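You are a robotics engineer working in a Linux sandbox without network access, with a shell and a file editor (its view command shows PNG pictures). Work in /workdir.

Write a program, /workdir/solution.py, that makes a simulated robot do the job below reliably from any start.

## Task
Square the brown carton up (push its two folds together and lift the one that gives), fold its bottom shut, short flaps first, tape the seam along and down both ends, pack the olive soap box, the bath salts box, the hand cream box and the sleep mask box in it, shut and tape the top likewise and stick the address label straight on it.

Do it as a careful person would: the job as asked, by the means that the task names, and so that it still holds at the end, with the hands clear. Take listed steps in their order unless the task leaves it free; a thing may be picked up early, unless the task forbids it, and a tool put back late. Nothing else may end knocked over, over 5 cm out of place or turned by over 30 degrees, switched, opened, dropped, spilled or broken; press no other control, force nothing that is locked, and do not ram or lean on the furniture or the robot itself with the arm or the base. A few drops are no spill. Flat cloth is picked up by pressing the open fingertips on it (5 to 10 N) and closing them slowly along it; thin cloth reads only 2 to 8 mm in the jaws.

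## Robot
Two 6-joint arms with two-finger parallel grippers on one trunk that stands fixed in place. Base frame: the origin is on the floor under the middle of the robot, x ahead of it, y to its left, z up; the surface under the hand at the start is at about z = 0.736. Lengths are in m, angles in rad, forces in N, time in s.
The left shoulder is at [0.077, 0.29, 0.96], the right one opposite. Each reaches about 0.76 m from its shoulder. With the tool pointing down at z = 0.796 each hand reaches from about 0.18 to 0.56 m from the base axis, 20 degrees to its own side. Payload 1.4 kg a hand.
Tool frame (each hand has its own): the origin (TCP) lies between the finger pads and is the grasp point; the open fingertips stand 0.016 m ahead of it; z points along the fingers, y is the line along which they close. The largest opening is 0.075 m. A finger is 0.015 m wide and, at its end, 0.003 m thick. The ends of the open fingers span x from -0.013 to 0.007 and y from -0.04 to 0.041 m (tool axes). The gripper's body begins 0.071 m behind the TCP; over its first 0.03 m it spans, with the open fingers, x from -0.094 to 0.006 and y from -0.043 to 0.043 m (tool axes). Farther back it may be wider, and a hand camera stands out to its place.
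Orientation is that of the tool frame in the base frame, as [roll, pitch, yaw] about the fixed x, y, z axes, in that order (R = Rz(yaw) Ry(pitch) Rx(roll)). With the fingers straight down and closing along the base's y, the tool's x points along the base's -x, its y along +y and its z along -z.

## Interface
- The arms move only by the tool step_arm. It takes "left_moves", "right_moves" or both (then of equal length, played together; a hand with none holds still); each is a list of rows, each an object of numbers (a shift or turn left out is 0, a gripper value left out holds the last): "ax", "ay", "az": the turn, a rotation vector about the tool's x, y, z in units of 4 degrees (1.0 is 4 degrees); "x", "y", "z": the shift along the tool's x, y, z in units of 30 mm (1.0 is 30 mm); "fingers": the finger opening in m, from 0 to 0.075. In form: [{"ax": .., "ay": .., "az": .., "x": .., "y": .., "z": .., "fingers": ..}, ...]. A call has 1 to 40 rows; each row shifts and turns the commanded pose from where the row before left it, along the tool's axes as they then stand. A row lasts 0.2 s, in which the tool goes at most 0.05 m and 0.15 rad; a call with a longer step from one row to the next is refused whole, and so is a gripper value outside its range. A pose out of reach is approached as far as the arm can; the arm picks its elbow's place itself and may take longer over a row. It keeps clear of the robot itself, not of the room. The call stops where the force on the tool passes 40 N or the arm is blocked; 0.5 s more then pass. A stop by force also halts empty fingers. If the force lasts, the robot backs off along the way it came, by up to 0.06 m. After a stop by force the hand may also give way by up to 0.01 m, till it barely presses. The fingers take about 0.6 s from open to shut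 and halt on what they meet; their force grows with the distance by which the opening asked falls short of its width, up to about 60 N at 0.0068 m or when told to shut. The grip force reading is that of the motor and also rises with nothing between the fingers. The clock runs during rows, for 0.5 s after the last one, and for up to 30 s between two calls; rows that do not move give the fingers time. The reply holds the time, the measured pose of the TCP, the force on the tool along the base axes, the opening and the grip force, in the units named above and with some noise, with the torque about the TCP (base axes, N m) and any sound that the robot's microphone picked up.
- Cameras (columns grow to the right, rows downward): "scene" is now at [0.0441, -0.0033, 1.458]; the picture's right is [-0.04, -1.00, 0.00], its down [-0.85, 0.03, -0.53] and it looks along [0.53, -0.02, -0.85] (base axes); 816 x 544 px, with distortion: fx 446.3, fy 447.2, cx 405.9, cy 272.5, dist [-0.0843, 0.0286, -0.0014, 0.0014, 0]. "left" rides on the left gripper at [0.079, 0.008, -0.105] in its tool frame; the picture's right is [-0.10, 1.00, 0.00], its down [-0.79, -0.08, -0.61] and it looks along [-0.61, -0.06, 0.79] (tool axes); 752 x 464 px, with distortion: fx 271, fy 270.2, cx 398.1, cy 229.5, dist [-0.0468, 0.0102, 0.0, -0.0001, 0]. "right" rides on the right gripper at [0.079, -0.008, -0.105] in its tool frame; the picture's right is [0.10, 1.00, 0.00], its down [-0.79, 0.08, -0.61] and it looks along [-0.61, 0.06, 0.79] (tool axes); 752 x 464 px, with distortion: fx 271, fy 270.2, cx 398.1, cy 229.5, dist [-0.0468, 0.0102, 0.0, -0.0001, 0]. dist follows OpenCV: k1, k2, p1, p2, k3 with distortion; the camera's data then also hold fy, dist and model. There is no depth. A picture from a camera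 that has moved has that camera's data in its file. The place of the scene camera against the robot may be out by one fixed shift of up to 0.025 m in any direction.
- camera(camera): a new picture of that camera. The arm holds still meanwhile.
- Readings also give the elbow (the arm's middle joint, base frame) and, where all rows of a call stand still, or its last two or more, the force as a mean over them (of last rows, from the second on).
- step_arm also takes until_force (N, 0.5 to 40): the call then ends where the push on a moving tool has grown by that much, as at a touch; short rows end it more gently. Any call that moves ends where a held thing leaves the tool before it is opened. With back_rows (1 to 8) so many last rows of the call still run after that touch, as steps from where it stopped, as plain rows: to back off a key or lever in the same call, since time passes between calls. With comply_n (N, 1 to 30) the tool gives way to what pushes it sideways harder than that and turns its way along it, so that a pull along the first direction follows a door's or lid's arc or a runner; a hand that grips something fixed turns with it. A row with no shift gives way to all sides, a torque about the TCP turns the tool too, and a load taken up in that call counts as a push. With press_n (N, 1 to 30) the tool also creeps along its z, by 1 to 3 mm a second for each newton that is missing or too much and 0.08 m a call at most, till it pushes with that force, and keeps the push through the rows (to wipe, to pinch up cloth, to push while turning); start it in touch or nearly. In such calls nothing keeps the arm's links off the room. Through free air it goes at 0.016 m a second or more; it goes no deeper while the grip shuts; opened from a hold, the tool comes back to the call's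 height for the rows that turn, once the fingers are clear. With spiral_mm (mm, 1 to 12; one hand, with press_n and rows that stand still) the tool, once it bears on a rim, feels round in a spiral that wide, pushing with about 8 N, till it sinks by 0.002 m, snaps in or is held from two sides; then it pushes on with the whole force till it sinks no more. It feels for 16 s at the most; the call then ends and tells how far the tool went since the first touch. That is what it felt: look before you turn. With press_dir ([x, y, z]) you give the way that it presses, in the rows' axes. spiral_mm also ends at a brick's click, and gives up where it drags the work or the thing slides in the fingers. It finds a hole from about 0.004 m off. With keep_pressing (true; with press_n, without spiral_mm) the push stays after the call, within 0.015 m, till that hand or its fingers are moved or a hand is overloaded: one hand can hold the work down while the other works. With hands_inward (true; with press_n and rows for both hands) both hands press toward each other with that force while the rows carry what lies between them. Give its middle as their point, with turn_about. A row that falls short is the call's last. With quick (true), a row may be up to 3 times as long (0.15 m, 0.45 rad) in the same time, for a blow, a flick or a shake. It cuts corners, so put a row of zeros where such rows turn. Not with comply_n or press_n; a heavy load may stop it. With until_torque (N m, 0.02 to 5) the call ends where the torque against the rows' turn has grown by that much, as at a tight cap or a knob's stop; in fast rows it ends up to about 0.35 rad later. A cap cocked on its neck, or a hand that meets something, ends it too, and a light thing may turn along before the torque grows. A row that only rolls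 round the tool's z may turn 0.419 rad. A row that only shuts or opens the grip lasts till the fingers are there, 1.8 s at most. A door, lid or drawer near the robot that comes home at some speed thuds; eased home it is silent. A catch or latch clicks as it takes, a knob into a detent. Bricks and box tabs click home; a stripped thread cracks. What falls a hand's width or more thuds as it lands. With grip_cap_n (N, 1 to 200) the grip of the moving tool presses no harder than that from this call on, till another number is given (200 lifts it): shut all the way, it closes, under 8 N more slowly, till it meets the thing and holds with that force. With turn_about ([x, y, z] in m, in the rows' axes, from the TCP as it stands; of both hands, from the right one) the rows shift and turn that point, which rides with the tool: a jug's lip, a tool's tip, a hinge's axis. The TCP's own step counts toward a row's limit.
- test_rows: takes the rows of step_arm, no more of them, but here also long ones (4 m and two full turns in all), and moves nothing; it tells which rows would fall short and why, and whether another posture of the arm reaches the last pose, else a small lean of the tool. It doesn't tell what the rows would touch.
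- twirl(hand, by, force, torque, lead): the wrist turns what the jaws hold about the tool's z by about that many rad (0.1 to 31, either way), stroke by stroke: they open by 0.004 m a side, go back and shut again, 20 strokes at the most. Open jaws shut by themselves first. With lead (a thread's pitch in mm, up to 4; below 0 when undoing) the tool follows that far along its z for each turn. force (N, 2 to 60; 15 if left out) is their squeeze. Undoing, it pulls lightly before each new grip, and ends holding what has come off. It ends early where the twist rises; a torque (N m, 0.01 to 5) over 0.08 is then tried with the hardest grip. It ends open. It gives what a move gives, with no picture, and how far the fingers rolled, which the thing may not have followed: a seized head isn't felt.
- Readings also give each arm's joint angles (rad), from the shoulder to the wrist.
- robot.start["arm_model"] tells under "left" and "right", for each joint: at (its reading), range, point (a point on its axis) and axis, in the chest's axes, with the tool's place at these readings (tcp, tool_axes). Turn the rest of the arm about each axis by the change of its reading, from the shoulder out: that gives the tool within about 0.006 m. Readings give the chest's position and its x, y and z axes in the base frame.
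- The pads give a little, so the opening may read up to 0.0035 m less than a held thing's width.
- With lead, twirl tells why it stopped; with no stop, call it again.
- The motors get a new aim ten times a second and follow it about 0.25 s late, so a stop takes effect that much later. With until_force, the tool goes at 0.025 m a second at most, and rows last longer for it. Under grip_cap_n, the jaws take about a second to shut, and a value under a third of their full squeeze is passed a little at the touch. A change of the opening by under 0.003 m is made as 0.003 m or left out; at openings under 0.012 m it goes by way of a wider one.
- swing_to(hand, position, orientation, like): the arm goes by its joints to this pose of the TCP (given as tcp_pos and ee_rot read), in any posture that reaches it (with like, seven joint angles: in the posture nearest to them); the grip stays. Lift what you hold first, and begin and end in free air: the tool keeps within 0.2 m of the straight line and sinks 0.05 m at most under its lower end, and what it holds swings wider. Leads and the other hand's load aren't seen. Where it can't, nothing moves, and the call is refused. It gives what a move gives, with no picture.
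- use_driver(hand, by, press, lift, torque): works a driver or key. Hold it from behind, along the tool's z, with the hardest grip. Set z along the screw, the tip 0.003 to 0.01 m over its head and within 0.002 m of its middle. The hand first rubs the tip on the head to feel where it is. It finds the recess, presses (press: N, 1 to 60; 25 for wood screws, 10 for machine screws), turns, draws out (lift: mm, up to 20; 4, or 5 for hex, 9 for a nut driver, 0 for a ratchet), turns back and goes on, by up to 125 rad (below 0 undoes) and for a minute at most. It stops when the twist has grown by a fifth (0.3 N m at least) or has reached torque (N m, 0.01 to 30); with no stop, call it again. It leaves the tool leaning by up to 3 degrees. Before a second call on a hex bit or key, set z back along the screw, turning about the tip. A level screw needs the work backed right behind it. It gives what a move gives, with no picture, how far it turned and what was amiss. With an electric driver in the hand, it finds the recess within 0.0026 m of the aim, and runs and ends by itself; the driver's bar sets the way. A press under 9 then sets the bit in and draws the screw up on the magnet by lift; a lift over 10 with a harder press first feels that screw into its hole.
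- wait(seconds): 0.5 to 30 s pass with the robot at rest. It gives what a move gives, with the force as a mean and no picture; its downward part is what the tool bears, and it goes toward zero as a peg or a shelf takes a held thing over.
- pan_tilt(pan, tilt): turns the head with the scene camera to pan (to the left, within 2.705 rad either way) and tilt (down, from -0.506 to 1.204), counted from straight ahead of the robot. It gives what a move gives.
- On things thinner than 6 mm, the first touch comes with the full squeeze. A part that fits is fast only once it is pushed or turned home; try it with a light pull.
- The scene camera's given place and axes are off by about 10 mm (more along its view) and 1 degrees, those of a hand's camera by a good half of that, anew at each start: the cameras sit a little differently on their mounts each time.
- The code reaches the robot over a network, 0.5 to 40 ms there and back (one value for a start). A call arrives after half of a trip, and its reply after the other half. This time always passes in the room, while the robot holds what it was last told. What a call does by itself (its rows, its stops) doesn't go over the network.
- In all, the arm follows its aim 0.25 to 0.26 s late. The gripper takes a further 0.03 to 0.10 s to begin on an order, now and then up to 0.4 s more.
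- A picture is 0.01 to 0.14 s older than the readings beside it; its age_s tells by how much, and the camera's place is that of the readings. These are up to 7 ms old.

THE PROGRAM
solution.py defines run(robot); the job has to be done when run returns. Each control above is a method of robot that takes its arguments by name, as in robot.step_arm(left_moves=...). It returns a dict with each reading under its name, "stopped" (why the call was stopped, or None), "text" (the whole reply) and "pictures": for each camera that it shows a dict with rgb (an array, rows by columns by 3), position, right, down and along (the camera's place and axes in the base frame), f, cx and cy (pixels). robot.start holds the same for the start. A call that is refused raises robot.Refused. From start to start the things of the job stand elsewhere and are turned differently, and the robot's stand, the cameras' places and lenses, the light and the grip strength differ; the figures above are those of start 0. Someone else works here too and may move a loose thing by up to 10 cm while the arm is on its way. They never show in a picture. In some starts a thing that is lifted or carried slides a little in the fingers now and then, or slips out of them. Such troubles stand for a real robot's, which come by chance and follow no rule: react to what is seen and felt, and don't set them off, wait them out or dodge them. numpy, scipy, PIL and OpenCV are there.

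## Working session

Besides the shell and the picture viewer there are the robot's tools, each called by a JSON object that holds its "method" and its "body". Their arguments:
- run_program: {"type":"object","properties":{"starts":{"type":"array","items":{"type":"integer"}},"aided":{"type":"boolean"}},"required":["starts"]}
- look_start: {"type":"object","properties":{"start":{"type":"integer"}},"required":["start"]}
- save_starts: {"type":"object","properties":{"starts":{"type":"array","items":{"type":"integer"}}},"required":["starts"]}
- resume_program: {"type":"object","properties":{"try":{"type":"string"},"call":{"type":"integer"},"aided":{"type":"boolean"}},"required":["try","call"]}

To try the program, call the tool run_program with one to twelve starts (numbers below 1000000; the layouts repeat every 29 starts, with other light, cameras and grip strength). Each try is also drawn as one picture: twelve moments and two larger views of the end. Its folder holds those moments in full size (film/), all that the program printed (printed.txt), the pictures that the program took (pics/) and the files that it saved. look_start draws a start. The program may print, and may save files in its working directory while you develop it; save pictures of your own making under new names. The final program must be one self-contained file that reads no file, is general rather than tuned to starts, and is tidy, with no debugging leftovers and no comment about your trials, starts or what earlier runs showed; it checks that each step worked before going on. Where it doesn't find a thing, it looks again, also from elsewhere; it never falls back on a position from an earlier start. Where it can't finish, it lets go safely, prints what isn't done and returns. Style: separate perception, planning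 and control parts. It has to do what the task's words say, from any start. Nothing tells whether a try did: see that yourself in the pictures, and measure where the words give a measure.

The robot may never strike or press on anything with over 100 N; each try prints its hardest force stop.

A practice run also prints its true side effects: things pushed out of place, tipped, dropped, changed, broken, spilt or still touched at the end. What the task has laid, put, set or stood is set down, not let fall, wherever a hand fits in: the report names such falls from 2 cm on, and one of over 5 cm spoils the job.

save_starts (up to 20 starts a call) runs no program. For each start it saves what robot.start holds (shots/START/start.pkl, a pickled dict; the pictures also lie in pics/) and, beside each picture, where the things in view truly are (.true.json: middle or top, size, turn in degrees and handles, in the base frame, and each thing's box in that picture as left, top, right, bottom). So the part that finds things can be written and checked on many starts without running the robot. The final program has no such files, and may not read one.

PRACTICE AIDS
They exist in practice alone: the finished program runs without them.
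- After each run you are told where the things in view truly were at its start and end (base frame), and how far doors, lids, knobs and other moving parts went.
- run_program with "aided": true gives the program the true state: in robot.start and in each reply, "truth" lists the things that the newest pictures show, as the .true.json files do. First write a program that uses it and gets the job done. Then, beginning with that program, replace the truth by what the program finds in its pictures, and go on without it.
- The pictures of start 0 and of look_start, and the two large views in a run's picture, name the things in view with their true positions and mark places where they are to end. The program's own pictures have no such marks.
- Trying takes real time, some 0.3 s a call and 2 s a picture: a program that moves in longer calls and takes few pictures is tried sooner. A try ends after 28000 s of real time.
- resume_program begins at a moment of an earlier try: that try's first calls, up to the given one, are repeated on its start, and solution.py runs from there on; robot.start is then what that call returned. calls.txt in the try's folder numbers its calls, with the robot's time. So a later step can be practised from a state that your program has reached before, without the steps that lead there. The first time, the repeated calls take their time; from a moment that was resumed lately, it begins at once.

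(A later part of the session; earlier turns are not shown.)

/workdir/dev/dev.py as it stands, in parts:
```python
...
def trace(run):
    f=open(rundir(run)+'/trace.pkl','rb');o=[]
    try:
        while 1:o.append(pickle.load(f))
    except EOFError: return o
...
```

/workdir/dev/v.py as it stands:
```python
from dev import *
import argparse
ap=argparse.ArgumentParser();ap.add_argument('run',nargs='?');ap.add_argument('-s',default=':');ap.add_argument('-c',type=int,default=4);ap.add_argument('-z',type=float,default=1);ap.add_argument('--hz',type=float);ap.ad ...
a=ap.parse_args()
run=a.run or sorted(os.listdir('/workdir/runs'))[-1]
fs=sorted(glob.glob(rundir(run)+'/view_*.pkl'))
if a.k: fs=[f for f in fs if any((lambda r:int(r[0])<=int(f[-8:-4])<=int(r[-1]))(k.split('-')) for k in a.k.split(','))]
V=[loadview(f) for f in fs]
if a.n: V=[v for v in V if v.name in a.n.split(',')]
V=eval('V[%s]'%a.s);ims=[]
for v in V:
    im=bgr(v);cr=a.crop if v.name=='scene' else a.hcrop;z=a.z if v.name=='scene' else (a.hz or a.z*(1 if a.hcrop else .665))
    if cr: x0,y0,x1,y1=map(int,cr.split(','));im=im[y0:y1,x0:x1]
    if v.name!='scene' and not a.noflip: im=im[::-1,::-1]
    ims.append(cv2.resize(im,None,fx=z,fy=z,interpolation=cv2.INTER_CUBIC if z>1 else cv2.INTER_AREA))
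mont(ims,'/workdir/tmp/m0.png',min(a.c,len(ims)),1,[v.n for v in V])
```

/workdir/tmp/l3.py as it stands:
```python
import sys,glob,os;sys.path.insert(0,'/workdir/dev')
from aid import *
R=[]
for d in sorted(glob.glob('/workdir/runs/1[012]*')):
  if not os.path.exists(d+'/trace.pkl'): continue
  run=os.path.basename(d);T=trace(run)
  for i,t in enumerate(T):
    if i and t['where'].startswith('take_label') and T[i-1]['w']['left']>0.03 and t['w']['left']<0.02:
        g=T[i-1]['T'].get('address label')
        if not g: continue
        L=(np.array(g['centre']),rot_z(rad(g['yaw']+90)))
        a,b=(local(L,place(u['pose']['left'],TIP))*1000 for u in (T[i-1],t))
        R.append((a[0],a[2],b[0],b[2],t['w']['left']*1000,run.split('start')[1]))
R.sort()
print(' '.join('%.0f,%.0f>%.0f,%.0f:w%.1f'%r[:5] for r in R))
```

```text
truly, at the end (base frame, m): brown carton middle [0.485, -0.13, 0.797], turned -62.0 degrees; address label middle [0.385, -0.185, 0.849], turned -150.0 degrees; brown carton right top flap middle [0.446, -0.232, 0.843], turned to 90.0 degrees (shut 90.0, open 0.0); red tape gun middle [0.546, -0.463, 0.773], turned -4.0 degrees; brown carton right wall middle [0.466, -0.268, 0.797], turned to 89.6 degrees (shut 90.0, open 0.0); brown carton back top flap middle [0.377, -0.188, 0.847], turned to 90.2 degrees (shut 90.0, open 0.0); note pad middle [0.431, -0.731, 0.75], turned -100.0 degrees; brown carton back wall middle [0.341, -0.208, 0.797], turned to 90.4 degrees (shut 90.0, open 0.0); brown carton front top flap middle [0.449, -0.149, 0.847], turned to 90.2 degrees (shut 90.0, open 0.0)
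truly, parts that move: brown carton left bottom flap turns from 90 (shut) to 0 (open) degrees: 0 at the start, -42.5 to 129.3 on the way, 89.7 at the end; brown carton front bottom flap turns from 90 (shut) to 0 (open) degrees: 0 at the start, -3.9 to 90.3 on the way, 90 at the end; brown carton left wall turns from 90 (shut) to 0 (open) degrees: 2 at the start, 2 to 131.2 on the way, 89.6 at the end; brown carton back bottom flap turns from 90 (shut) to 0 (open) degrees: 0 at the start, -5.3 to 90.3 on the way, 90 at the end; brown carton back wall turns from 90 (shut) to 0 (open) degrees: 178 at the start, 48.8 to 178 on the way, 90.4 at the end; brown carton left top flap turns from 90 (shut) to 0 (open) degrees: 0 at the start, -5.1 to 133.5 on the way, 90 at the end; brown carton front top flap turns from 90 (shut) to 0 (open) degrees: 0 at the start, -0.7 to 90.3 on the way, 90.2 at the end; brown carton back top flap turns from 90 (shut) to 0 (open) degrees: 0 at the start, -3.5 to 90.3 on the way, 90.2 at the end

start 1039: the program ran to its end; ended at 1336 s after 715 calls; force stops 0; side effects: none; picture: runs/128_start1039/film.png
truly, at the start (base frame, m): brown carton middle [0.478, -0.053, 0.74], turned -90.0 degrees; olive soap box middle [0.36, 0.19, 0.752], turned -108.0 degrees; brown carton inside top [0.433, -0.053, 0.821], turned -90.0 degrees; bath salts box middle [0.41, 0.337, 0.757], turned -178.0 degrees; hand cream box middle [0.483, 0.135, 0.752], turned -180.0 degrees; sleep mask box middle [0.51, 0.289, 0.75], turned -109.0 degrees; address label middle [0.593, 0.156, 0.813], turned -90.0 degrees; brown carton front bottom flap middle [0.386, -0.053, 0.74], turned to 0.0 degrees (shut 90.0, open 0.0); brown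 carton left bottom flap middle [0.39, -0.023, 0.746], turned to 0.0 degrees (shut 90.0, open 0.0); twine spool middle [0.459, 0.407, 0.784], turned -90.0 degrees; brown carton back bottom flap middle [0.386, -0.213, 0.749], turned to 0.0 degrees (shut 90.0, open 0.0); brown carton left wall middle [0.478, -0.023, 0.746], turned to 2.0 degrees (shut 90.0, open 0.0); brown carton back wall middle [0.477, -0.213, 0.749], turned to 178.0 degrees (shut 90.0, open 0.0); label feeder middle [0.619, 0.156, 0.775], turned -90.0 degrees; brown carton left top flap middle [0.565, -0.024, 0.746], turned to 0.0 degrees (shut 90.0, open 0.0); brown carton front top flap middle [0.569, -0.054, 0.74], turned to 0.0 degrees (shut 90.0, open 0.0)
truly, at the end (base frame, m): brown carton middle [0.486, -0.119, 0.79], turned -59.0 degrees; address label middle [0.38, -0.175, 0.843], turned -150.0 degrees; red tape gun middle [0.505, -0.433, 0.767], turned 5.0 degrees; note pad middle [0.446, -0.663, 0.744], turned -98.0 degrees; brown carton right top flap middle [0.452, -0.223, 0.837], turned to 89.9 degrees (shut 90.0, open 0.0); brown carton right wall middle [0.474, -0.258, 0.79], turned to 89.2 degrees (shut 90.0, open 0.0); brown carton back top flap middle [0.382, -0.184, 0.841], turned to 90.2 degrees (shut 90.0, open 0.0); brown carton back wall middle [0.347, -0.205, 0.79], turned to 90.8 degrees (shut 90.0, open 0.0); brown carton front top flap middle [0.451, -0.14, 0.841], turned to 90.2 degrees (shut 90.0, open 0.0); toilet roll middle [0.676, -0.674, 0.786], turned -60.0 degrees
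truly, parts that move: brown carton front bottom flap turns from 90 (shut) to 0 (open) degrees: 0 at the start, -3.8 to 90.3 on the way, 90 at the end; brown carton left bottom flap turns from 90 (shut) to 0 (open) degrees: 0 at the start, -40.4 to 134.6 on the way, 89.7 at the end; brown carton back bottom flap turns from 90 (shut) to 0 (open) degrees: 0 at the start, -1.4 to 90.3 on the way, 90 at the end; brown carton left wall turns from 90 (shut) to 0 (open) degrees: 2 at the start, 2 to 135 on the way, 89.2 at the end; brown carton back wall turns from 90 (shut) to 0 (open) degrees: 178 at the start, 45 to 178 on the way, 90.8 at the end; brown carton left top flap turns from 90 (shut) to 0 (open) degrees: 0 at the start, -4.8 to 123.5 on the way, 89.9 at the end; brown carton front top flap turns from 90 (shut) to 0 (open) degrees: 0 at the start, -2.7 to 90.3 on the way, 90.2 at the end; brown carton back top flap turns from 90 (shut) to 0 (open) degrees: 0 at the start, -3.3 to 90.3 on the way, 90.2 at the end

start 1040: the program ran to its end; ended at 1401 s after 738 calls; force stops 0; side effects: none; picture: runs/128_start1040/film.png
truly, at the start (base frame, m): brown carton middle [0.487, -0.22, 0.74], turned -94.0 degrees; olive soap box middle [0.563, 0.197, 0.753], turned 105.0 degrees; brown carton inside top [0.443, -0.217, 0.822], turned -94.0 degrees; bath salts box middle [0.373, 0.178, 0.757], turned 139.0 degrees; hand cream box middle [0.371, -0.016, 0.753], turned 111.0 degrees; sleep mask box middle [0.491, 0.033, 0.751], turned -90.0 degrees; address label middle [0.591, 0.002, 0.814], turned -100.0 degrees; brown carton front bottom flap middle [0.396, -0.214, 0.74], turned to 0.0 degrees (shut 90.0, open 0.0); brown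 carton left bottom flap middle [0.402, -0.184, 0.747], turned to 0.0 degrees (shut 90.0, open 0.0); brown carton back bottom flap middle [0.386, -0.374, 0.75], turned to 0.0 degrees (shut 90.0, open 0.0); brown carton left wall middle [0.489, -0.19, 0.747], turned to 2.0 degrees (shut 90.0, open 0.0); brown carton back wall middle [0.477, -0.379, 0.75], turned to 178.0 degrees (shut 90.0, open 0.0); twine spool middle [0.478, 0.277, 0.783], turned -93.0 degrees; brown carton left top flap middle [0.576, -0.195, 0.747], turned to 0.0 degrees (shut 90.0, open 0.0); brown carton front top flap middle [0.578, -0.226, 0.74], turned to 0.0 degrees (shut 90.0, open 0.0); brown carton back top flap middle [0.568, -0.385, 0.75], turned to 0.0 degrees (shut 90.0, open 0.0)
truly, at the end (base frame, m): brown carton middle [0.464, -0.203, 0.791], turned -83.0 degrees; address label middle [0.348, -0.223, 0.843], turned -174.0 degrees; brown carton right top flap middle [0.391, -0.284, 0.838], turned to 90.0 degrees (shut 90.0, open 0.0); brown carton right wall middle [0.397, -0.325, 0.791], turned to 89.1 degrees (shut 90.0, open 0.0); red tape gun middle [0.493, -0.589, 0.768], turned -9.0 degrees; brown carton back top flap middle [0.342, -0.22, 0.841], turned to 90.2 degrees (shut 90.0, open 0.0); brown carton front top flap middle [0.424, -0.208, 0.841], turned to 90.2 degrees (shut 90.0, open 0.0); brown carton back wall middle [0.302, -0.225, 0.791], turned to 90.9 degrees (shut 90.0, open 0.0); note pad middle [0.405, -0.791, 0.745], turned -101.0 degrees; brown carton left top flap middle [0.375, -0.143, 0.838], turned to 90.0 degrees (shut 90.0, open 0.0); twine spool middle [0.478, 0.277, 0.783], turned -93.0 degrees
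truly, parts that move: brown carton front bottom flap turns from 90 (shut) to 0 (open) degrees: 0 at the start, -3.8 to 90.3 on the way, 90 at the end; brown carton left bottom flap turns from 90 (shut) to 0 (open) degrees: 0 at the start, -46.5 to 131.4 on the way, 89.7 at the end; brown carton back bottom flap turns from 90 (shut) to 0 (open) degrees: 0 at the start, -1.5 to 90.3 on the way, 90 at the end; brown carton left wall turns from 90 (shut) to 0 (open) degrees: 2 at the start, 2 to 135 on the way, 89.1 at the end; brown carton back wall turns from 90 (shut) to 0 (open) degrees: 178 at the start, 45 to 178 on the way, 90.9 at the end; brown carton left top flap turns from 90 (shut) to 0 (open) degrees: 0 at the start, -6.4 to 132.6 on the way, 90 at the end; brown carton front top flap turns from 90 (shut) to 0 (open) degrees: 0 at the start, -1.1 to 90.3 on the way, 90.2 at the end; brown carton back top flap turns from 90 (shut) to 0 (open) degrees: 0 at the start, -2.9 to 90.3 on the way, 90.2 at the end

start 1041: the program ran to its end; ended at 1282 s after 682 calls; force stops 0; side effects: none; picture: runs/128_start1041/film.png
truly, at the start (base frame, m): brown carton middle [0.463, -0.106, 0.735], turned -90.0 degrees; olive soap box middle [0.316, 0.056, 0.748], turned -87.0 degrees; brown carton inside top [0.419, -0.106, 0.817], turned -90.0 degrees; bath salts box middle [0.342, 0.287, 0.753], turned 131.0 degrees; hand cream box middle [0.391, 0.167, 0.748], turned -179.0 degrees; sleep mask box middle [0.483, 0.236, 0.746], turned 81.0 degrees; address label middle [0.589, 0.086, 0.808], turned -99.0 degrees; twine spool middle [0.429, 0.353, 0.777], turned -88.0 degrees; brown carton left bottom flap middle [0.376, -0.076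, 0.742], turned to 0.0 degrees (shut 90.0, open 0.0); brown carton front bottom flap middle [0.372, -0.106, 0.735], turned to 0.0 degrees (shut 90.0, open 0.0); brown carton left wall middle [0.463, -0.076, 0.742], turned to 2.0 degrees (shut 90.0, open 0.0); brown carton back bottom flap middle [0.372, -0.266, 0.745], turned to 0.0 degrees (shut 90.0, open 0.0); label feeder middle [0.614, 0.082, 0.771], turned -99.0 degrees; brown carton back wall middle [0.464, -0.266, 0.745], turned to 178.0 degrees (shut 90.0, open 0.0); brown carton left top flap middle [0.551, -0.076, 0.742], turned to 0.0 degrees (shut 90.0, open 0.0); toilet roll middle [0.649, 0.351, 0.782], turned 92.0 degrees
truly, at the end (base frame, m): brown carton middle [0.485, -0.138, 0.786], turned -61.0 degrees; address label middle [0.385, -0.191, 0.838], turned -150.0 degrees; brown carton right top flap middle [0.448, -0.239, 0.832], turned to 90.0 degrees (shut 90.0, open 0.0); brown carton right wall middle [0.468, -0.275, 0.786], turned to 90.0 degrees (shut 90.0, open 0.0); brown carton back top flap middle [0.377, -0.197, 0.836], turned to 90.2 degrees (shut 90.0, open 0.0); red tape gun middle [0.573, -0.517, 0.762], turned -12.0 degrees; note pad middle [0.456, -0.717, 0.739], turned -96.0 degrees; brown carton back wall middle [0.342, -0.217, 0.786], turned to 90.0 degrees (shut 90.0, open 0.0); brown carton front top flap middle [0.449, -0.157, 0.836], turned to 90.2 degrees (shut 90.0, open 0.0)
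truly, parts that move: brown carton left bottom flap turns from 90 (shut) to 0 (open) degrees: 0 at the start, -38.3 to 132.1 on the way, 89.7 at the end; brown carton front bottom flap turns from 90 (shut) to 0 (open) degrees: 0 at the start, -3.5 to 90.3 on the way, 90 at the end; brown carton left wall turns from 90 (shut) to 0 (open) degrees: 2 at the start, 2 to 129.9 on the way, 90 at the end; brown carton back bottom flap turns from 90 (shut) to 0 (open) degrees: 0 at the start, -1.4 to 90.3 on the way, 90 at the end; brown carton back wall turns from 90 (shut) to 0 (open) degrees: 178 at the start, 50.1 to 178 on the way, 90 at the end; brown carton left top flap turns from 90 (shut) to 0 (open) degrees: 0 at the start, -3.3 to 133.8 on the way, 90 at the end; brown carton front top flap turns from 90 (shut) to 0 (open) degrees: 0 at the start, -2.9 to 90.3 on the way, 90.2 at the end; brown carton back top flap turns from 90 (shut) to 0 (open) degrees: 0 at the start, -2 to 90.3 on the way, 90.2 at the end

start 1042: the program ran to its end; ended at 1336 s after 722 calls; force stops 0; side effects: none; picture: runs/128_start1042/film.png
truly, at the start (base frame, m): olive soap box middle [0.293, 0.009, 0.75], turned -36.0 degrees; brown carton inside top [0.45, -0.2, 0.817], turned -114.0 degrees; bath salts box middle [0.297, 0.198, 0.755], turned 178.0 degrees; hand cream box middle [0.438, 0.024, 0.75], turned -84.0 degrees; sleep mask box middle [0.428, 0.132, 0.747], turned 9.0 degrees; address label middle [0.547, 0.047, 0.809], turned -119.0 degrees; brown carton left bottom flap middle [0.422, -0.155, 0.742], turned to 0.0 degrees (shut 90.0, open 0.0); brown carton front bottom flap middle [0.407, -0.181, 0.735], turned to 0.0 degrees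 (shut 90.0, open 0.0); brown carton back bottom flap middle [0.343, -0.328, 0.745], turned to 0.0 degrees (shut 90.0, open 0.0); brown carton left wall middle [0.503, -0.19, 0.742], turned to 2.0 degrees (shut 90.0, open 0.0); brown carton right bottom flap middle [0.335, -0.357, 0.738], turned to -0.0 degrees (shut 90.0, open 0.0); brown carton back wall middle [0.427, -0.364, 0.745], turned to 178.0 degrees (shut 90.0, open 0.0); brown carton left top flap middle [0.583, -0.225, 0.742], turned to 0.0 degrees (shut 90.0, open 0.0); brown carton front top flap middle [0.574, -0.254, 0.735], turned to 0.0 degrees (shut 90.0, open 0.0); twine spool middle [0.396, 0.257, 0.779], turned -91.0 degrees; brown carton back top flap middle [0.511, -0.401, 0.745], turned to 0.0 degrees (shut 90.0, open 0.0)
truly, at the end (base frame, m): brown carton middle [0.485, -0.117, 0.786], turned -59.0 degrees; address label middle [0.391, -0.184, 0.838], turned -148.0 degrees; red tape gun middle [0.51, -0.597, 0.762], turned 1.0 degrees; brown carton right top flap middle [0.452, -0.222, 0.833], turned to 90.0 degrees (shut 90.0, open 0.0); brown carton right wall middle [0.474, -0.256, 0.786], turned to 89.2 degrees (shut 90.0, open 0.0); brown carton back top flap middle [0.381, -0.183, 0.836], turned to 90.2 degrees (shut 90.0, open 0.0); brown carton back wall middle [0.346, -0.204, 0.786], turned to 90.8 degrees (shut 90.0, open 0.0); note pad middle [0.361, -0.812, 0.739], turned -99.0 degrees; brown carton front top flap middle [0.45, -0.138, 0.836], turned to 90.2 degrees (shut 90.0, open 0.0); twine spool middle [0.396, 0.257, 0.779], turned -91.0 degrees
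truly, parts that move: brown carton left bottom flap turns from 90 (shut) to 0 (open) degrees: 0 at the start, -40.3 to 134 on the way, 89.7 at the end; brown carton front bottom flap turns from 90 (shut) to 0 (open) degrees: 0 at the start, -3.7 to 90.3 on the way, 89.9 at the end; brown carton back bottom flap turns from 90 (shut) to 0 (open) degrees: 0 at the start, -5 to 90.3 on the way, 90 at the end; brown carton left wall turns from 90 (shut) to 0 (open) degrees: 2 at the start, 2 to 132.1 on the way, 89.2 at the end; brown carton right bottom flap turns from 90 (shut) to 0 (open) degrees: -0 at the start, -5.8 to 131.6 on the way, 89.7 at the end; brown carton back wall turns from 90 (shut) to 0 (open) degrees: 178 at the start, 47.9 to 178 on the way, 90.8 at the end; brown carton left top flap turns from 90 (shut) to 0 (open) degrees: 0 at the start, -0.9 to 132.6 on the way, 90 at the end; brown carton front top flap turns from 90 (shut) to 0 (open) degrees: 0 at the start, -2.5 to 90.3 on the way, 90.2 at the end

start 1043: the program ran to its end; ended at 1680 s after 895 calls; force stops 0; side effects: none; picture: runs/128_start1043/film.png
truly, at the start (base frame, m): brown carton middle [0.471, -0.213, 0.744], turned -80.0 degrees; olive soap box middle [0.5, 0.076, 0.758], turned 79.0 degrees; brown carton inside top [0.427, -0.22, 0.826], turned -80.0 degrees; bath salts box middle [0.37, -0.016, 0.763], turned -117.0 degrees; hand cream box middle [0.474, -0.027, 0.758], turned 146.0 degrees; sleep mask box middle [0.72, 0.098, 0.756], turned 148.0 degrees; address label middle [0.595, -0.009, 0.818], turned -97.0 degrees; brown carton left bottom flap middle [0.379, -0.198, 0.751], turned to 0.0 degrees (shut 90.0, open 0.0); brown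 carton front bottom flap middle [0.381, -0.228, 0.744], turned to 0.0 degrees (shut 90.0, open 0.0); brown carton left wall middle [0.466, -0.183, 0.751], turned to 2.0 degrees (shut 90.0, open 0.0); brown carton back bottom flap middle [0.407, -0.386, 0.754], turned to 0.0 degrees (shut 90.0, open 0.0); twine spool middle [0.508, 0.288, 0.789], turned -95.0 degrees; brown carton back wall middle [0.497, -0.37, 0.754], turned to 178.0 degrees (shut 90.0, open 0.0); brown carton left top flap middle [0.552, -0.168, 0.751], turned to 0.0 degrees (shut 90.0, open 0.0); brown carton front top flap middle [0.561, -0.198, 0.744], turned to 0.0 degrees (shut 90.0, open 0.0); brown carton back top flap middle [0.588, -0.355, 0.754], turned to 0.0 degrees (shut 90.0, open 0.0)
truly, at the end (base frame, m): brown carton middle [0.485, -0.217, 0.795], turned -83.0 degrees; address label middle [0.373, -0.232, 0.847], turned -171.0 degrees; brown carton right top flap middle [0.412, -0.298, 0.842], turned to 89.9 degrees (shut 90.0, open 0.0); brown carton right wall middle [0.417, -0.339, 0.795], turned to 89.2 degrees (shut 90.0, open 0.0); red tape gun middle [0.512, -0.556, 0.771], turned 16.0 degrees; brown carton back top flap middle [0.363, -0.234, 0.845], turned to 90.2 degrees (shut 90.0, open 0.0); brown carton front top flap middle [0.444, -0.222, 0.845], turned to 90.2 degrees (shut 90.0, open 0.0); brown carton back wall middle [0.322, -0.239, 0.795], turned to 90.8 degrees (shut 90.0, open 0.0); note pad middle [0.414, -0.778, 0.748], turned -103.0 degrees; brown carton left top flap middle [0.395, -0.157, 0.842], turned to 89.9 degrees (shut 90.0, open 0.0)
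truly, parts that move: brown carton left bottom flap turns from 90 (shut) to 0 (open) degrees: 0 at the start, -41.3 to 131.1 on the way, 89.7 at the end; brown carton front bottom flap turns from 90 (shut) to 0 (open) degrees: 0 at the start, -3.7 to 90.3 on the way, 90 at the end; brown carton left wall turns from 90 (shut) to 0 (open) degrees: 2 at the start, 2 to 131.1 on the way, 89.2 at the end; brown carton back bottom flap turns from 90 (shut) to 0 (open) degrees: 0 at the start, -1.8 to 90.3 on the way, 90 at the end; brown carton back wall turns from 90 (shut) to 0 (open) degrees: 178 at the start, 48.9 to 178 on the way, 90.8 at the end; brown carton left top flap turns from 90 (shut) to 0 (open) degrees: 0 at the start, -1.1 to 127.5 on the way, 89.9 at the end; brown carton front top flap turns from 90 (shut) to 0 (open) degrees: 0 at the start, 0 to 90.3 on the way, 90.2 at the end; brown carton back top flap turns from 90 (shut) to 0 (open) degrees: 0 at the start, -3.6 to 90.3 on the way, 90.2 at the end
Trouble with packing the sleep mask box: the left hand has slipped or is caught.
Trouble with packing the sleep mask box: the sleep mask box is not where it was.
```

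```bash
cd /workdir && cp -r src keep/src_128; sed -i "s#runs/1\[012\]\*#runs/128*#" tmp/l3.py; python3 tmp/l3.py; cat dev/tr.sh; for s in 309 307 1043; do echo == $s; python3 - <<E
import sys;sys.path.insert(0,'/workdir/dev')
from aid import *
T=trace('128_start$s');last=None;o=[]
for t in T:
    w=t['where'].split()[0].split(':')[0] if t['where'] else ''
    if w!=last and w: o.append('%d %s'%(t['n'],w))
    last=w or last
print('; '.join(o)[:1500])
E
done
```

```text
-50,-5>-48,9:w0.5 -46,-5>-44,9:w0.3 -46,-0>-41,10:w0.4 -45,-6>-41,7:w0.0 -45,-3>-42,14:w0.4 -45,-4>-40,8:w0.4 -44,-5>-42,6:w0.3 -44,-4>-42,7:w0.6 -43,-2>-41,8:w0.5 -42,-4>-36,7:w0.4 -42,-6>-38,4:w0.6 -41,-4>-39,7:w0.4 -39,-3>-34,5:w0.4
#!/bin/bash
# tr.sh run from to
awk -F'[# ]' -v a=$2 -v b=$3 '$2>=a&&$2<=b' $(ls -d /workdir/runs/$1* | head -1)/trace.txt | sed 's/ z\[-\?[01]\..*th/ th/; s/\[0 0 0 0 0 0 0 0\]//; s/ lag//g' | cut -c1-170
== 309
3 survey; 6 tour; 53 rest; 55 take_gun; 64 move_gun; 65 lay_gun; 68 rest; 72 open_up; 85 lift; 94 open_up; 96 rest; 101 lift_and_shear; 128 stand_up; 136 rest; 140 tuck; 157 rest; 162 approach; 168 seize; 170 fold_flaps; 179 bend; 180 fold_flaps; 181 approach; 185 seize; 187 bend; 188 fold_flaps; 193 fold; 194 draw; 197 rest; 201 take_gun; 208 lift_gun; 209 run_tape; 254 tape; 255 lay_gun; 258 rest; 265 roll_over; 280 rest; 285 roll_over; 300 rest; 305 pick_box; 318 put_box; 329 rest; 333 pick_box; 346 perform; 347 back_off; 348 rest; 368 pick_box; 379 put_box; 388 rest; 392 pick_box; 402 put_box; 414 rest; 419 pick_box; 431 put_box; 438 rest; 442 pick_box; 455 put_box; 467 rest; 471 pick_box; 481 put_box; 491 rest; 495 pick_box; 506 put_box; 517 rest; 521 tuck; 538 rest; 543 approach; 548 seize; 550 fold_flaps; 560 bend; 561 fold_flaps; 562 approach; 568 seize; 570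 bend; 571 fold_flaps; 576 fold; 577 draw; 580 rest; 584 take_gun; 591 lift_gun; 592 run_tape; 636 tape; 639 lay_gun; 643 rest; 656 take_gun; 664 lift_gun; 665 run_tape; 707 tape; 710 lay_gun; 713 rest; 720 take_label; 736 show_label; 740 lay_label; 753 rest; 761 smooth_label; 769 rest; 770 take_gun; 776 move_gun; 777 lay_gun; 780 rest
== 307
3 survey; 6 tour; 53 rest; 55 pick_box; 67 put_box; 75 rest; 79 pick_box; 90 put_box; 100 rest; 126 slide; 147 rest; 152 open_up; 168 lift; 170 perform; 172 back_off; 173 perform; 174 back_off; 175 rest; 198 open_up; 215 lift; 218 perform; 220 back_off; 221 perform; 222 back_off; 223 rest; 246 open_up; 263 lift; 272 open_up; 274 rest; 279 lift_and_shear; 304 stand_up; 313 rest; 317 take_gun; 324 move_gun; 325 lay_gun; 328 rest; 332 tuck; 349 rest; 354 approach; 358 seize; 360 fold_flaps; 369 bend; 370 fold_flaps; 371 approach; 377 seize; 379 bend; 380 fold_flaps; 385 fold; 386 draw; 389 rest; 393 take_gun; 400 lift_gun; 401 run_tape; 445 tape; 448 lay_gun; 451 rest; 458 slide; 475 rest; 480 roll_over; 495 rest; 500 roll_over; 515 rest; 520 pick_box; 530 put_box; 539 rest; 543 pick_box; 556 put_box; 567 rest; 571 pick_box; 583 put_box; 594 rest; 599 pick_box; 609 put_box; 619 rest; 623 pick_box; 636 put_box; 648 rest; 652 slide; 665 rest; 669 pick_box; 677 put_box; 684 rest; 688 pick_box; 700 put_box; 711 rest; 715 tuck; 732 rest; 737 approach; 741 seize; 743 fold_flaps; 752 bend; 753 fold_flaps; 754 approach; 760 seize; 762 bend; 763 fold_flaps; 768 fold; 769 draw; 772 rest; 776 take_gun; 784 lift_gun; 785 run_tape; 830 tape; 832 lay_gun; 835 rest; 842 take_label; 853 show_label; 857 lay_label; 870 rest; 878 smooth_label; 886 rest; 887 take_gun; 894 move_gun; 895 lay_gun; 898 rest
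== 1043
3 survey; 6 tour; 53 rest; 55 take_gun; 64 move_gun; 65 lay_gun; 68 rest; 72 pick_box; 83 put_box; 92 rest; 96 open_up; 113 lift; 122 open_up; 124 rest; 129 pick_box; 141 put_box; 148 rest; 152 lift_and_shear; 179 stand_up; 187 rest; 191 tuck; 208 rest; 213 approach; 219 seize; 221 fold_flaps; 229 bend; 230 fold_flaps; 231 approach; 236 seize; 238 bend; 239 fold_flaps; 244 fold; 245 draw; 248 rest; 252 take_gun; 261 lift_gun; 262 run_tape; 308 tape; 311 lay_gun; 314 rest; 321 roll_over; 336 rest; 341 roll_over; 356 rest; 361 pick_box; 372 put_box; 382 rest; 386 pick_box; 397 put_box; 407 rest; 411 pick_box; 421 put_box; 431 rest; 435 pick_box; 447 put_box; 459 rest; 463 pick_box; 473 put_box; 483 rest; 487 pick_box; 499 put_box; 511 rest; 515 pick_box; 526 put_box; 530 perform; 531 back_off; 532 put_back; 536 perform; 538 back_off; 539 rest; 550 tour; 560 rest; 564 pick_box; 576 put_box; 585 rest; 589 tour; 599 rest; 600 pick_box; 603 perform; 605 back_off; 606 rest; 617 tour; 627 rest; 631 pick_box; 643 put_box; 651 rest; 656 pick_box; 668 put_box; 680 rest; 684 tuck; 701 rest; 706 approach; 712 seize; 714 fold_flaps; 724 bend; 725 fold_flaps; 726 approach; 732 seize; 734 bend; 735 fold_flaps; 740 fold; 741 draw; 744 rest; 748 take_gun; 757 lift_gun; 758 run_tape; 800 tape; 803 lay_gun; 806 rest; 813 slide; 830 rest; 835 take_label; 846 show_label; 849 lay_label; 861 rest; 869 smooth_label; 877 rest; 878 take_gun; 887 move_gun; 888 lay_gun; 891 rest
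```

```bash
cd /workdir && python3 tmp/l2.py 128_start309 | cut -c1-110; bash dev/tr.sh 128_start309 600 640 | cut -c1-150; rm -f tmp/m0.png; python3 dev/v.py 128_start309 -k 637-655,708-719 -n scene -c 4 --crop 290,130,600,400 -z 1.1
```

```text
728 tip[-41 4 6] aim[-43 5 -3] w0.0 label[1 0 9] feeder([26, 0, -37], -95.0, 0) ['left_ft_force: [-0.9, -0.4, 
729 tip[-41 3 4] aim[-43 5 -3] w36.0 label[0 0 0] feeder([26, 0, -37], -95.0, 0) ['left_ft_force: [-1.3, 0.5, 
730 tip[-39 5 -2] aim[-39 5 -3] w36.0 label[0 0 0] feeder([26, 0, -37], -95.0, 0) ['left_ft_force: [-1.4, 0.4,
731 tip[-34 1 5] aim[-39 5 -3] w0.4 label[5 0 8] feeder([26, 0, -37], -95.0, 0) ['left_ft_force: [0.2, -0.6, 1
732 tip[-33 1 5] aim[-39 5 -3] w0.4 label[5 0 8] feeder([26, 0, -37], -95.0, 0) ['left_ft_force: [-0.2, -0.6, 
731 tip[-34 1 5] aim[-39 6 -3] w0.4 label[5 0 8] feeder([26, 0, -37], -95.0, 0) ['left_ft_force: [0.2, -0.6, 1
732 tip[-33 1 5] aim[-39 6 -3] w0.4 label[5 0 8] feeder([26, 0, -37], -95.0, 0) ['left_ft_force: [-0.2, -0.6, 
733 tip[-42 4 17] aim[-43 6 16] w0.4 label[-3 4 14] feeder([26, 0, -37], -95.0, 0) ['left_ft_force: [1.9, -0.3
734 tip[-58 5 58] aim[-58 6 56] w0.4 label[-28 4 35] feeder([26, 0, -37], -95.0, 0) ['left_ft_force: [1.5, -1.
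735 tip[-99 7 133] aim[-98 7 136] w0.4 label[-70 5 110] feeder([26, 0, -37], -95.0, 0) ['left_ft_force: [1.3, 
#600 run_tape:520 l[-2 3 -2] P[0 0 1] w74.4 C[420 -162 794] y-57 th89 [0 90 0 0 42 87 42 87]
#602 carton d[1 -1 1] r[0 0 0] th91 up[41 87 57 85] lo[88 90 89 89] ERR d[1 -1 -1] r[0 0 0] th0 up[-1 -1 15 -3] lo[0 1 0 0] ag0.82
#603 run_tape:523 l[-4 6 -6] P[0 0 -3] w74.4 C[420 -162 794] y-57 th89 [0 90 0 0 61 88 54 88]
#604 run_tape:525 l[-11 4 5] P[2 -3 -16] w35.2 C[420 -162 794] y-57 th89 [0 90 0 0 90 90 90 90]
#606 carton d[1 -2 1] r[0 1 0] th91 up[90 90 89 90] lo[88 90 89 89] ERR d[2 -2 -1] r[0 0 0] th0 up[0 0 -1 0] lo[0 0 0 0] ag0.92
#607 run_tape:529 r[-1 1 3] P[0 0 0] w21.6 C[420 -162 794] y-57 th89 [0 0 0 0 90 90 90 90]
#608 run_tape:529 r[2 -1 2] P[0 0 0] w21.6 C[420 -162 794] y-57 th89 [0 0 0 0 90 90 90 90]
#609 run_tape:529 r[-2 -1 -1] P[1 0 1] w21.6 C[420 -162 794] y-57 th89 [0 0 0 0 90 90 90 90]
#610 run_tape:530 l[-10 4 5] P[4 -5 -15] w35.2 r[-4 1 0] P[-1 5 -1] w21.6 C[420 -162 794] y-57 th89 [0 0 0 0 90 90 90 90]
#611 run_tape:531 r[-2 3 -4] P[-2 4 1] w21.6 C[420 -162 794] y-57 th89 [0 0 0 0 90 90 90 90]
#612 run_tape:533 r[0 2 -1] P[-2 3 1] w21.6 C[420 -162 794] y-57 th89 [0 0 0 0 90 90 90 90]
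#613 run_tape:534 l[-10 5 5] P[2 -3 -15] w35.2 r[2 2 1] P[-1 -1 1] w21.6 C[420 -162 794] y-57 th89 [0 0 0 0 90 90 90 90]
#614 run_tape:536 r[2 -1 1] P[0 0 1] w21.6 C[420 -162 794] y-57 th89 [0 0 0 0 90 90 90 90]
#615 run_tape:536 r[0 0 -1] P[-1 -1 1] w21.6 C[420 -162 794] y-57 th89 [0 0 0 0 90 90 90 90]
#616 run_tape:537 r[-1 -1 1] P[0 0 -5] w21.6 C[420 -162 794] y-57 th89 [0 0 0 0 90 90 90 90]
#617 run_tape:538 r[9 -8 1] P[-1 0 -6] w21.6 C[420 -162 794] y-57 th89 [0 0 0 0 90 90 90 90]
#618 run_tape:540 l[-4 1 -1] P[-1 1 1] w35.6 C[420 -162 794] y-57 th89 [0 0 0 0 90 90 53 90]
#619 run_tape:543 l[0 -1 1] P[0 0 0] w0.0 C[420 -162 794] y-57 th89 [0 0 0 0 90 90 53 90]
#620 run_tape:545 r[-2 1 1] P[1 1 -8] w21.6 C[420 -162 794] y-57 th89 [0 0 0 0 90 90 53 90]
#621 run_tape:545 r[0 -1 1] P[0 0 -7] w21.6 C[420 -162 794] y-57 th89 [0 0 0 0 90 90 53 90]
#622 run_tape:545 r[0 0 1] P[-1 0 -7] w21.6 C[420 -162 794] y-57 th89 [0 0 0 0 90 90 53 90]
#623 run_tape:546 l[-1 -1 1] P[0 0 -12] w0.0 C[420 -162 794] y-57 th89 [0 0 0 0 90 90 53 90]
#624 run_tape:547 r[2 -3 1] P[-2 0 -6] w21.6 C[420 -162 794] y-57 th89 [0 0 0 0 90 90 53 90]
#625 run_tape:548 r[0 0 -1] P[-2 0 0] w21.6 C[420 -162 794] y-57 th89 [0 0 0 0 90 90 53 90]
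#626 run_tape:549 r[-5 4 -4] P[0 0 0] w21.6 C[420 -162 794] y-57 th89 [0 0 0 0 90 90 53 90]
#627 run_tape:550 r[0 1 0] P[-1 0 1] w21.6 C[420 -162 794] y-57 th89 [0 0 0 0 90 90 53 90]
#628 run_tape:552 l[0 0 1] P[-1 1 -12] w0.0 r[1 -5 4] P[2 -3 -1] w21.6 C[421 -162 794] y-57 th89 [0 0 0 0 90 90 53 90]
#629 run_tape:552 l[0 0 1] P[-1 1 -12] w0.0 r[3 -4 2] P[1 -3 0] w21.6 C[421 -162 794] y-57 th89 [0 0 0 0 90 90 53 90]
#630 run_tape:552 l[0 0 1] P[-1 1 -12] w0.0 r[3 -3 1] P[1 -3 0] w21.6 C[421 -162 794] y-57 th89 [0 0 0 0 90 90 53 90]
#631 run_tape:552 l[0 0 1] P[-1 1 -12] w0.0 r[2 -3 1] P[1 -3 0] w21.6 C[421 -162 794] y-57 th89 [0 0 0 0 90 90 53 90]
#632 run_tape:552 l[0 0 1] P[-1 1 -12] w0.0 r[5 2 7] P[1 -4 0] w21.6 C[421 -162 794] y-57 th89 [0 0 0 0 90 90 53 90]
#633 run_tape:553 l[0 -2 2] P[0 0 -10] w0.0 r[-1 -1 -6] P[-3 0 2] w21.6 C[421 -162 794] y-57 th89 [0 0 0 0 90 90 50 90]
#634 run_tape:554 l[0 0 -2] P[0 0 0] w0.0 C[420 -162 794] y-57 th89 [0 0 0 0 53 88 50 88]
#635 run_tape:555 l[-3 -1 -3] P[0 1 0] w0.0 C[420 -162 794] y-57 th89 [0 0 0 0 53 88 50 88]
#636 tape:496 r[-2 -1 2] P[1 0 -1] w21.6 C[420 -162 794] y-57 th89 [0 0 0 0 0 88 50 0]
#637 tape:496 r[3 -2 1] P[0 0 -1] w21.6 C[420 -162 794] y-57 th89 [0 0 0 0 0 88 50 0]
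#638 tape:496 r[-2 4 -1] P[1 0 -1] w21.6 C[420 -162 794] y-57 th89 [0 0 0 0 0 88 50 0]
#639 lay_gun:390 r[19 -1 14] P[-2 -1 -7] w21.6 C[420 -162 794] y-57 th89 [0 0 0 0 0 88 50 0]
#640 lay_gun:391 r[1 0 -1] P[0 0 0] w21.6 C[420 -162 794] y-57 th89 [0 0 0 0 0 88 50 0]
```

View /workdir/tmp/m0.png

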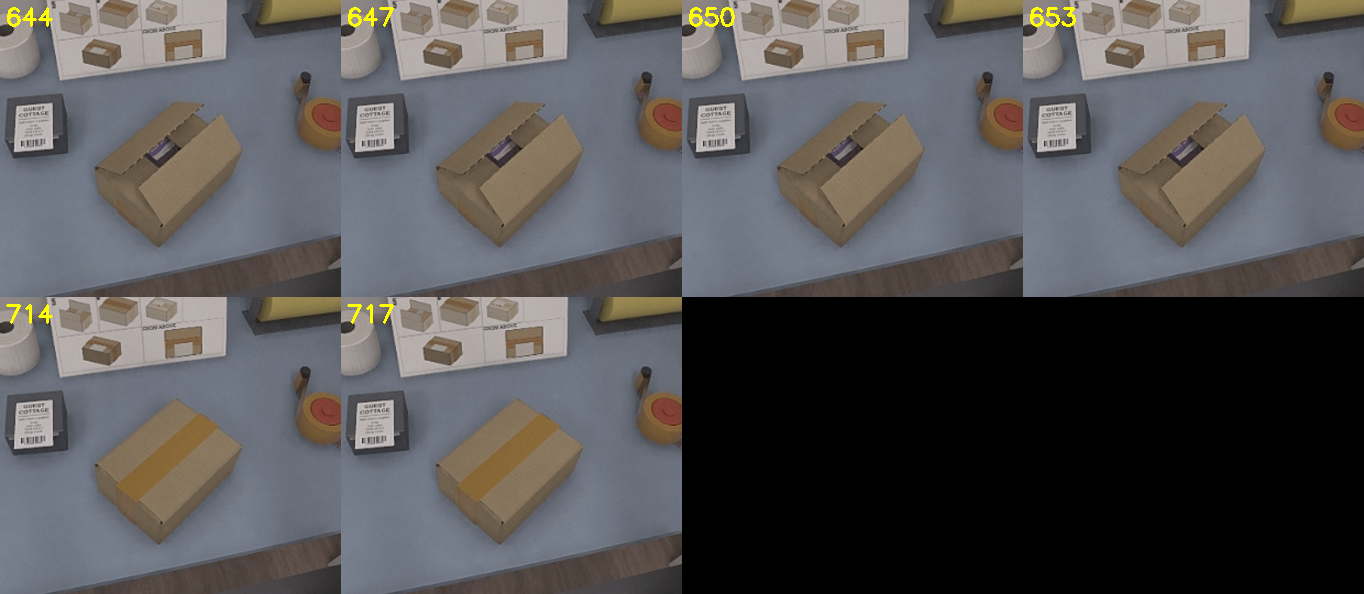

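```bash
cd /workdir && grep -n "^Load" -A1 src/*.py | cut -c1-250; bash dev/tr.sh 128_start307 162 172 | cut -c1-150; bash dev/tr.sh 128_start307 213 219 | cut -c1-150;  bash dev/tr.sh 128_start307 261 272 | cut -c1-150; awk '/^def open_up/,/^def lift_and_shear/' src/60_moves.py | head -75
```

```text
src/00_base.py:194:Load = namedtuple("Load", "balls weight centre point source least", defaults=(np.zeros((0, 4)), 0.0, TIP, TIP, None, -1.0))
src/00_base.py-195-
#162 open_up:108 l[-2 3 -3] P[0 0 1] w6.0 C[409 -294 745] y-94 th2 
#163 open_up:109 l[-6 8 -2] P[0 -1 -4] w5.8 r[-2 -1 3] P[0 0 -3] w31.8 C[409 -294 745] y-94 th2 
#164 open_up:110 r[-1 -3 1] P[0 0 -2] w19.9 C[409 -295 746] y-94 th2 
#165 open_up:114 l[1 0 1] P[0 0 -3] w5.8 r[0 -9 0] P[0 3 -3] w19.8 C[409 -290 746] y-94 th2 
#166 open_up:115 l[0 -1 1] P[0 0 -3] w5.8 r[-1 -8 0] P[1 6 -3] w20.3 C[408 -289 746] y-94 th2 
#167 open_up:116 l[-8 -15 7] P[-1 -6 -2] w5.7 r[-2 -6 1] P[1 10 -4] w20.7 C[408 -289 746] y-95 th2 
#168 lift:96 l[-9 -20 9] P[-1 -5 -1] w6.1 r[-10 -2 -1] P[2 10 0] w20.8 C[404 -285 746] y-96 th2 [1 0 0 0 0 0 0 -1]
#169 lift:96 l[-14 -33 16] P[-1 -2 0] w6.0 r[-28 6 -4] P[4 10 2] w20.8 C[395 -277 750] y-99 th4 [1 0 0 0 0 0 0 -1]
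#170 perform:158 l[1 1 0] P[0 0 0] w6.0 r[-2 -2 1] P[0 1 -1] w19.8 C[395 -277 745] y-99 th2 [1 0 0 0 0 0 0 -1]
#171 perform:158 l[1 0 1] P[0 0 -1] w30.9 C[395 -277 745] y-99 th2 [0 0 0 0 0 0 0 -1]
#172 back_off:851 l[-1 2 -3] P[0 0 0] w31.0 C[395 -277 745] y-99 th2 
#213 open_up:115 l[-1 -1 1] P[0 -1 -4] w7.9 r[-2 -9 0] P[1 7 -3] w24.6 C[395 -277 746] y-99 th2 [0 0 0 0 0 0 0 -1]
#214 open_up:116 l[-9 -15 6] P[-1 -6 -2] w7.6 r[-6 -6 0] P[2 11 -3] w24.9 C[393 -275 746] y-100 th2 [0 0 0 0 0 0 0 -1]
#215 lift:96 l[-9 -14 5] P[-1 -6 -2] w7.6 r[-6 -5 -2] P[3 11 1] w24.9 C[392 -274 749] y-100 th2 [0 0 0 0 0 0 0 -1]
#216 lift:96 l[-13 -21 9] P[-1 -5 -2] w8.3 r[-13 -2 -1] P[4 11 1] w24.8 C[389 -271 752] y-101 th2 [2 0 0 -1 0 0 0 -1]
#217 lift:96 l[-47 -90 54] P[0 -1 -1] w7.9 r[-34 67 23] P[7 13 -1] w24.6 C[389 -204 766] y-108 th2 [1 0 0 -1 0 0 0 0]
#218 perform:158 l[2 1 0] P[0 0 0] w7.9 r[-1 1 1] P[0 0 0] w23.8 C[390 -199 745] y-108 th2 [1 0 0 -1 0 0 0 0]
#219 perform:158 l[1 2 -2] P[0 0 0] w33.0 C[390 -199 745] y-108 th2 [1 0 0 -1 0 0 0 0]
#261 open_up:115 l[-1 -1 0] P[0 0 -3] w7.8 r[-2 -8 0] P[2 6 -3] w22.3 C[390 -198 746] y-108 th2 [0 0 0 -1 0 0 0 0]
#262 open_up:116 l[-9 -13 4] P[-2 -6 -2] w7.6 r[-1 -6 0] P[4 10 -4] w22.6 C[390 -198 746] y-108 th2 [0 0 0 -1 0 0 0 0]
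#263 lift:96 l[-8 -13 2] P[-2 -6 -1] w7.3 r[-4 -4 -4] P[4 10 2] w22.8 C[389 -196 748] y-109 th2 [0 0 0 -1 0 0 0 0]
#264 lift:96 l[-9 -13 2] P[-2 -6 -1] w7.6 r[-6 -3 -2] P[4 10 2] w22.6 C[388 -195 752] y-109 th2 [0 0 0 -1 0 0 0 -1]
#265 lift:96 l[-12 -23 6] P[-6 -15 -1] w9.2 r[-5 -1 0] P[8 21 -1] w23.7 C[388 -194 755] y-109 th9 [0 0 0 -1 0 0 0 -1]
#266 lift:96 l[-12 -23 6] P[-6 -15 -1] w9.2 r[-6 -1 1] P[8 21 -2] w23.7 C[388 -192 763] y-109 th15 [0 0 0 -1 0 0 0 0]
#267 lift:96 l[-11 -20 5] P[-2 -4 -1] w8.5 r[-7 -2 0] P[5 10 -2] w22.6 C[390 -187 779] y-110 th27 [0 0 0 -1 0 0 0 0]
#268 lift:96 l[-9 -17 6] P[0 0 -3] w8.1 r[-9 -5 -1] P[3 5 0] w22.3 C[392 -180 791] y-110 th37 [0 0 0 -1 0 0 0 0]
#269 lift:96 l[-5 -10 5] P[0 0 -3] w7.9 r[-9 -5 0] P[3 4 -1] w22.1 C[399 -160 809] y-110 th57 [0 0 0 -1 0 0 0 3]
#270 lift:96 l[-3 -6 0] P[0 0 -2] w7.6 r[-8 -3 11] P[3 4 -6] w22.1 C[406 -140 819] y-110 th72 [0 0 0 -1 0 0 0 4]
#271 lift:96 l[-3 -6 0] P[0 1 -2] w7.2 r[-4 4 15] P[2 2 -5] w21.7 C[414 -119 822] y-110 th89 [0 0 0 -1 0 0 0 4]
#272 open_up:133 r[1 -1 3] P[0 0 1] w21.9 C[387 -184 779] y-111 th27 [1 0 0 -1 0 0 0 1]
def open_up(do, carton, depths, forces):
    """Push the flat carton's folds together and lift the right one until the walls stand; gives it as it then lies.

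    It gives only if the fingertips meet its folds just under their seams, by `depths`. So the hands lean, and each rests its
    idle finger on something: the right one on the carton, which tips its left fold up, and the left one on the table."""
    flat, across = flat_of(carton), {"left": do.choose(-8, 0, 28), "right": do.choose(-8, 0, 18)}
    heights = {"left": 0.0091 - depths["left"] - 0.008 * rad(abs(across["left"])),
               "right": 0.0048 + depths["right"] + 0.004 * rad(abs(across["right"]))}     # tip over tip
    leans = {"left": [do.choose(28, 32, 36)] * 2, "right": [19, do.choose(19, 21, 30)]}
    opening = {hand: heights[hand] / np.sin(rad(leans[hand][0])) / np.cos(rad(across[hand])) for hand in HANDS}
    offset, raised = dict.fromkeys(HANDS, np.zeros(3)), 0.0106 - depths["left"]

    def tip(hand, x, z=raised, force=(0, 0, 0), angle=0.0):
        R = slanting(flat, SIDE[hand] * np.interp(angle, (0, 7), leans[hand]), across[hand], -90)
        return shifted(touching(flat, (x, 0.0, z), R, force, TIP - opening[hand] / 2 * Y), offset[hand])

    def lift(angle, radius, force):
        x, _, z = vec((LONG - SHORT) / 2, 0.0, BOARD) + rot_y(-rad(angle)) @ (radius, 0.0, -0.008 * angle / 88)
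        push = -force * unit((x + FLAT_HALF[0], 0.0, z - raised))
        do.among(lying(flat, rad(angle)).panels()[LEFT::4] if angle > 70 else [])
        do.move(0.008, left=tip("left", -0.192, force=(-push[0], 0, -2.5 - force / 15)), right=tip("right", x, z, push, angle))
        return x, z

    def slack():
        lags = do.see("lags", dict.fromkeys(HANDS, np.zeros(3)))
        return (lags["right"] - lags["left"]) @ flat[1][:, 0]

    do.among([(above(flat, BOARD), vec(*FLAT_HALF[:2], BOARD))])
    do.fit_in(flat, np.zeros((1, 4)), [(-0.23, -0.02, 0.0), (0.19, -0.02, 0.0)])
    do.travel(opening["left"], left=tip("left", -0.2, 0.05))
    do.travel(opening["right"] + 0.012, right=tip("right", 0.19, 0.04))
    flat = flat_of(do.see("carton", carton))
    do.move(0.015, settle=HANDS, left=tip("left", -0.2, 0.03), right=tip("right", 0.19, 0.02))
    do.move(0.006, left=tip("left", -0.2, force=(0, 0, -3)), right=tip("right", 0.19, BOARD, (0, 0, -3.5)))
    do.grip(right=opening["right"])
    offset = do.see("lags", offset)
    offset = {**offset, "right": offset["right"] + flat[1][:, 0] * ((offset["left"] - offset["right"]) @ flat[1][:, 0])}
    flat = shifted(flat, -0.008 * flat[1][:, 0])
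    do.move(0.004, left=tip("left", -0.192, force=(0, 0, -3)), right=tip("right", 0.189, BOARD, (-2, 0, -3)))
    do.move(0.004, left=tip("left", -0.192, force=(1, 0, -4)), right=tip("right", 0.189, BOARD, (-5.5, 0, -3.5)))
    do.move(0.004, left=tip("left", -0.192, force=(10, 0, -4)), right=tip("right", 0.19, BOARD, (-10, 0, -4.5)))
    lift(3, SHORT, 10)
    lift(7, SHORT, 10)
    before = slack()
    for force in forces:
        for stage in ((9, SHORT, force), (15, SHORT, force), (28, SHORT, 10)):
            lift(*stage)
        if slack() < before + 0.005:
            break
        lift(9, SHORT, 10)
    else:
        lift(2, SHORT, 10)
        do.move(0.008, left=[tip("left", -0.192), tip("left", -0.21, 0.045)], right=[tip("right", 0.19, BOARD), tip("right", 0.2, 0.04)])
        return lying(flat, carton.angle)
    for stage in ((40, 0.159, 4), (60, 0.158, 3), (75, 0.15, 2), (90, 0.148, 1.5)):
        x, z = lift(*stage)
    do.among([])
    do.move(0.012, right=[tip("right", x + 0.02, z + 0.02, angle=90), tip("right", x + 0.125, z + 0.02, angle=90)])
    do.move(0.02, left=[tip("left", -0.205, 0.02, angle=90), tip("left", -0.215, 0.1, angle=90)])
    carton = lying(flat, rad(26))
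    do.ahead(lift_and_shear, carton, {hand: flap_grip(do, hand) for hand in HANDS})
    return carton


def flap_grip(do, hand):
    """A hand's pose in the frame of the short flap that it holds by the free edge."""
    along = do.choose(-0.045, -0.03, 0.03) if hand == "left" else do.choose(-0.035, 0.0, 0.03)
    return vec(along, 0.0, FLAP - 0.022), tool(0, do.choose(-30, 0, 30), 180 * (hand == "left"))


def lift_and_shear(do, carton, grips):
```

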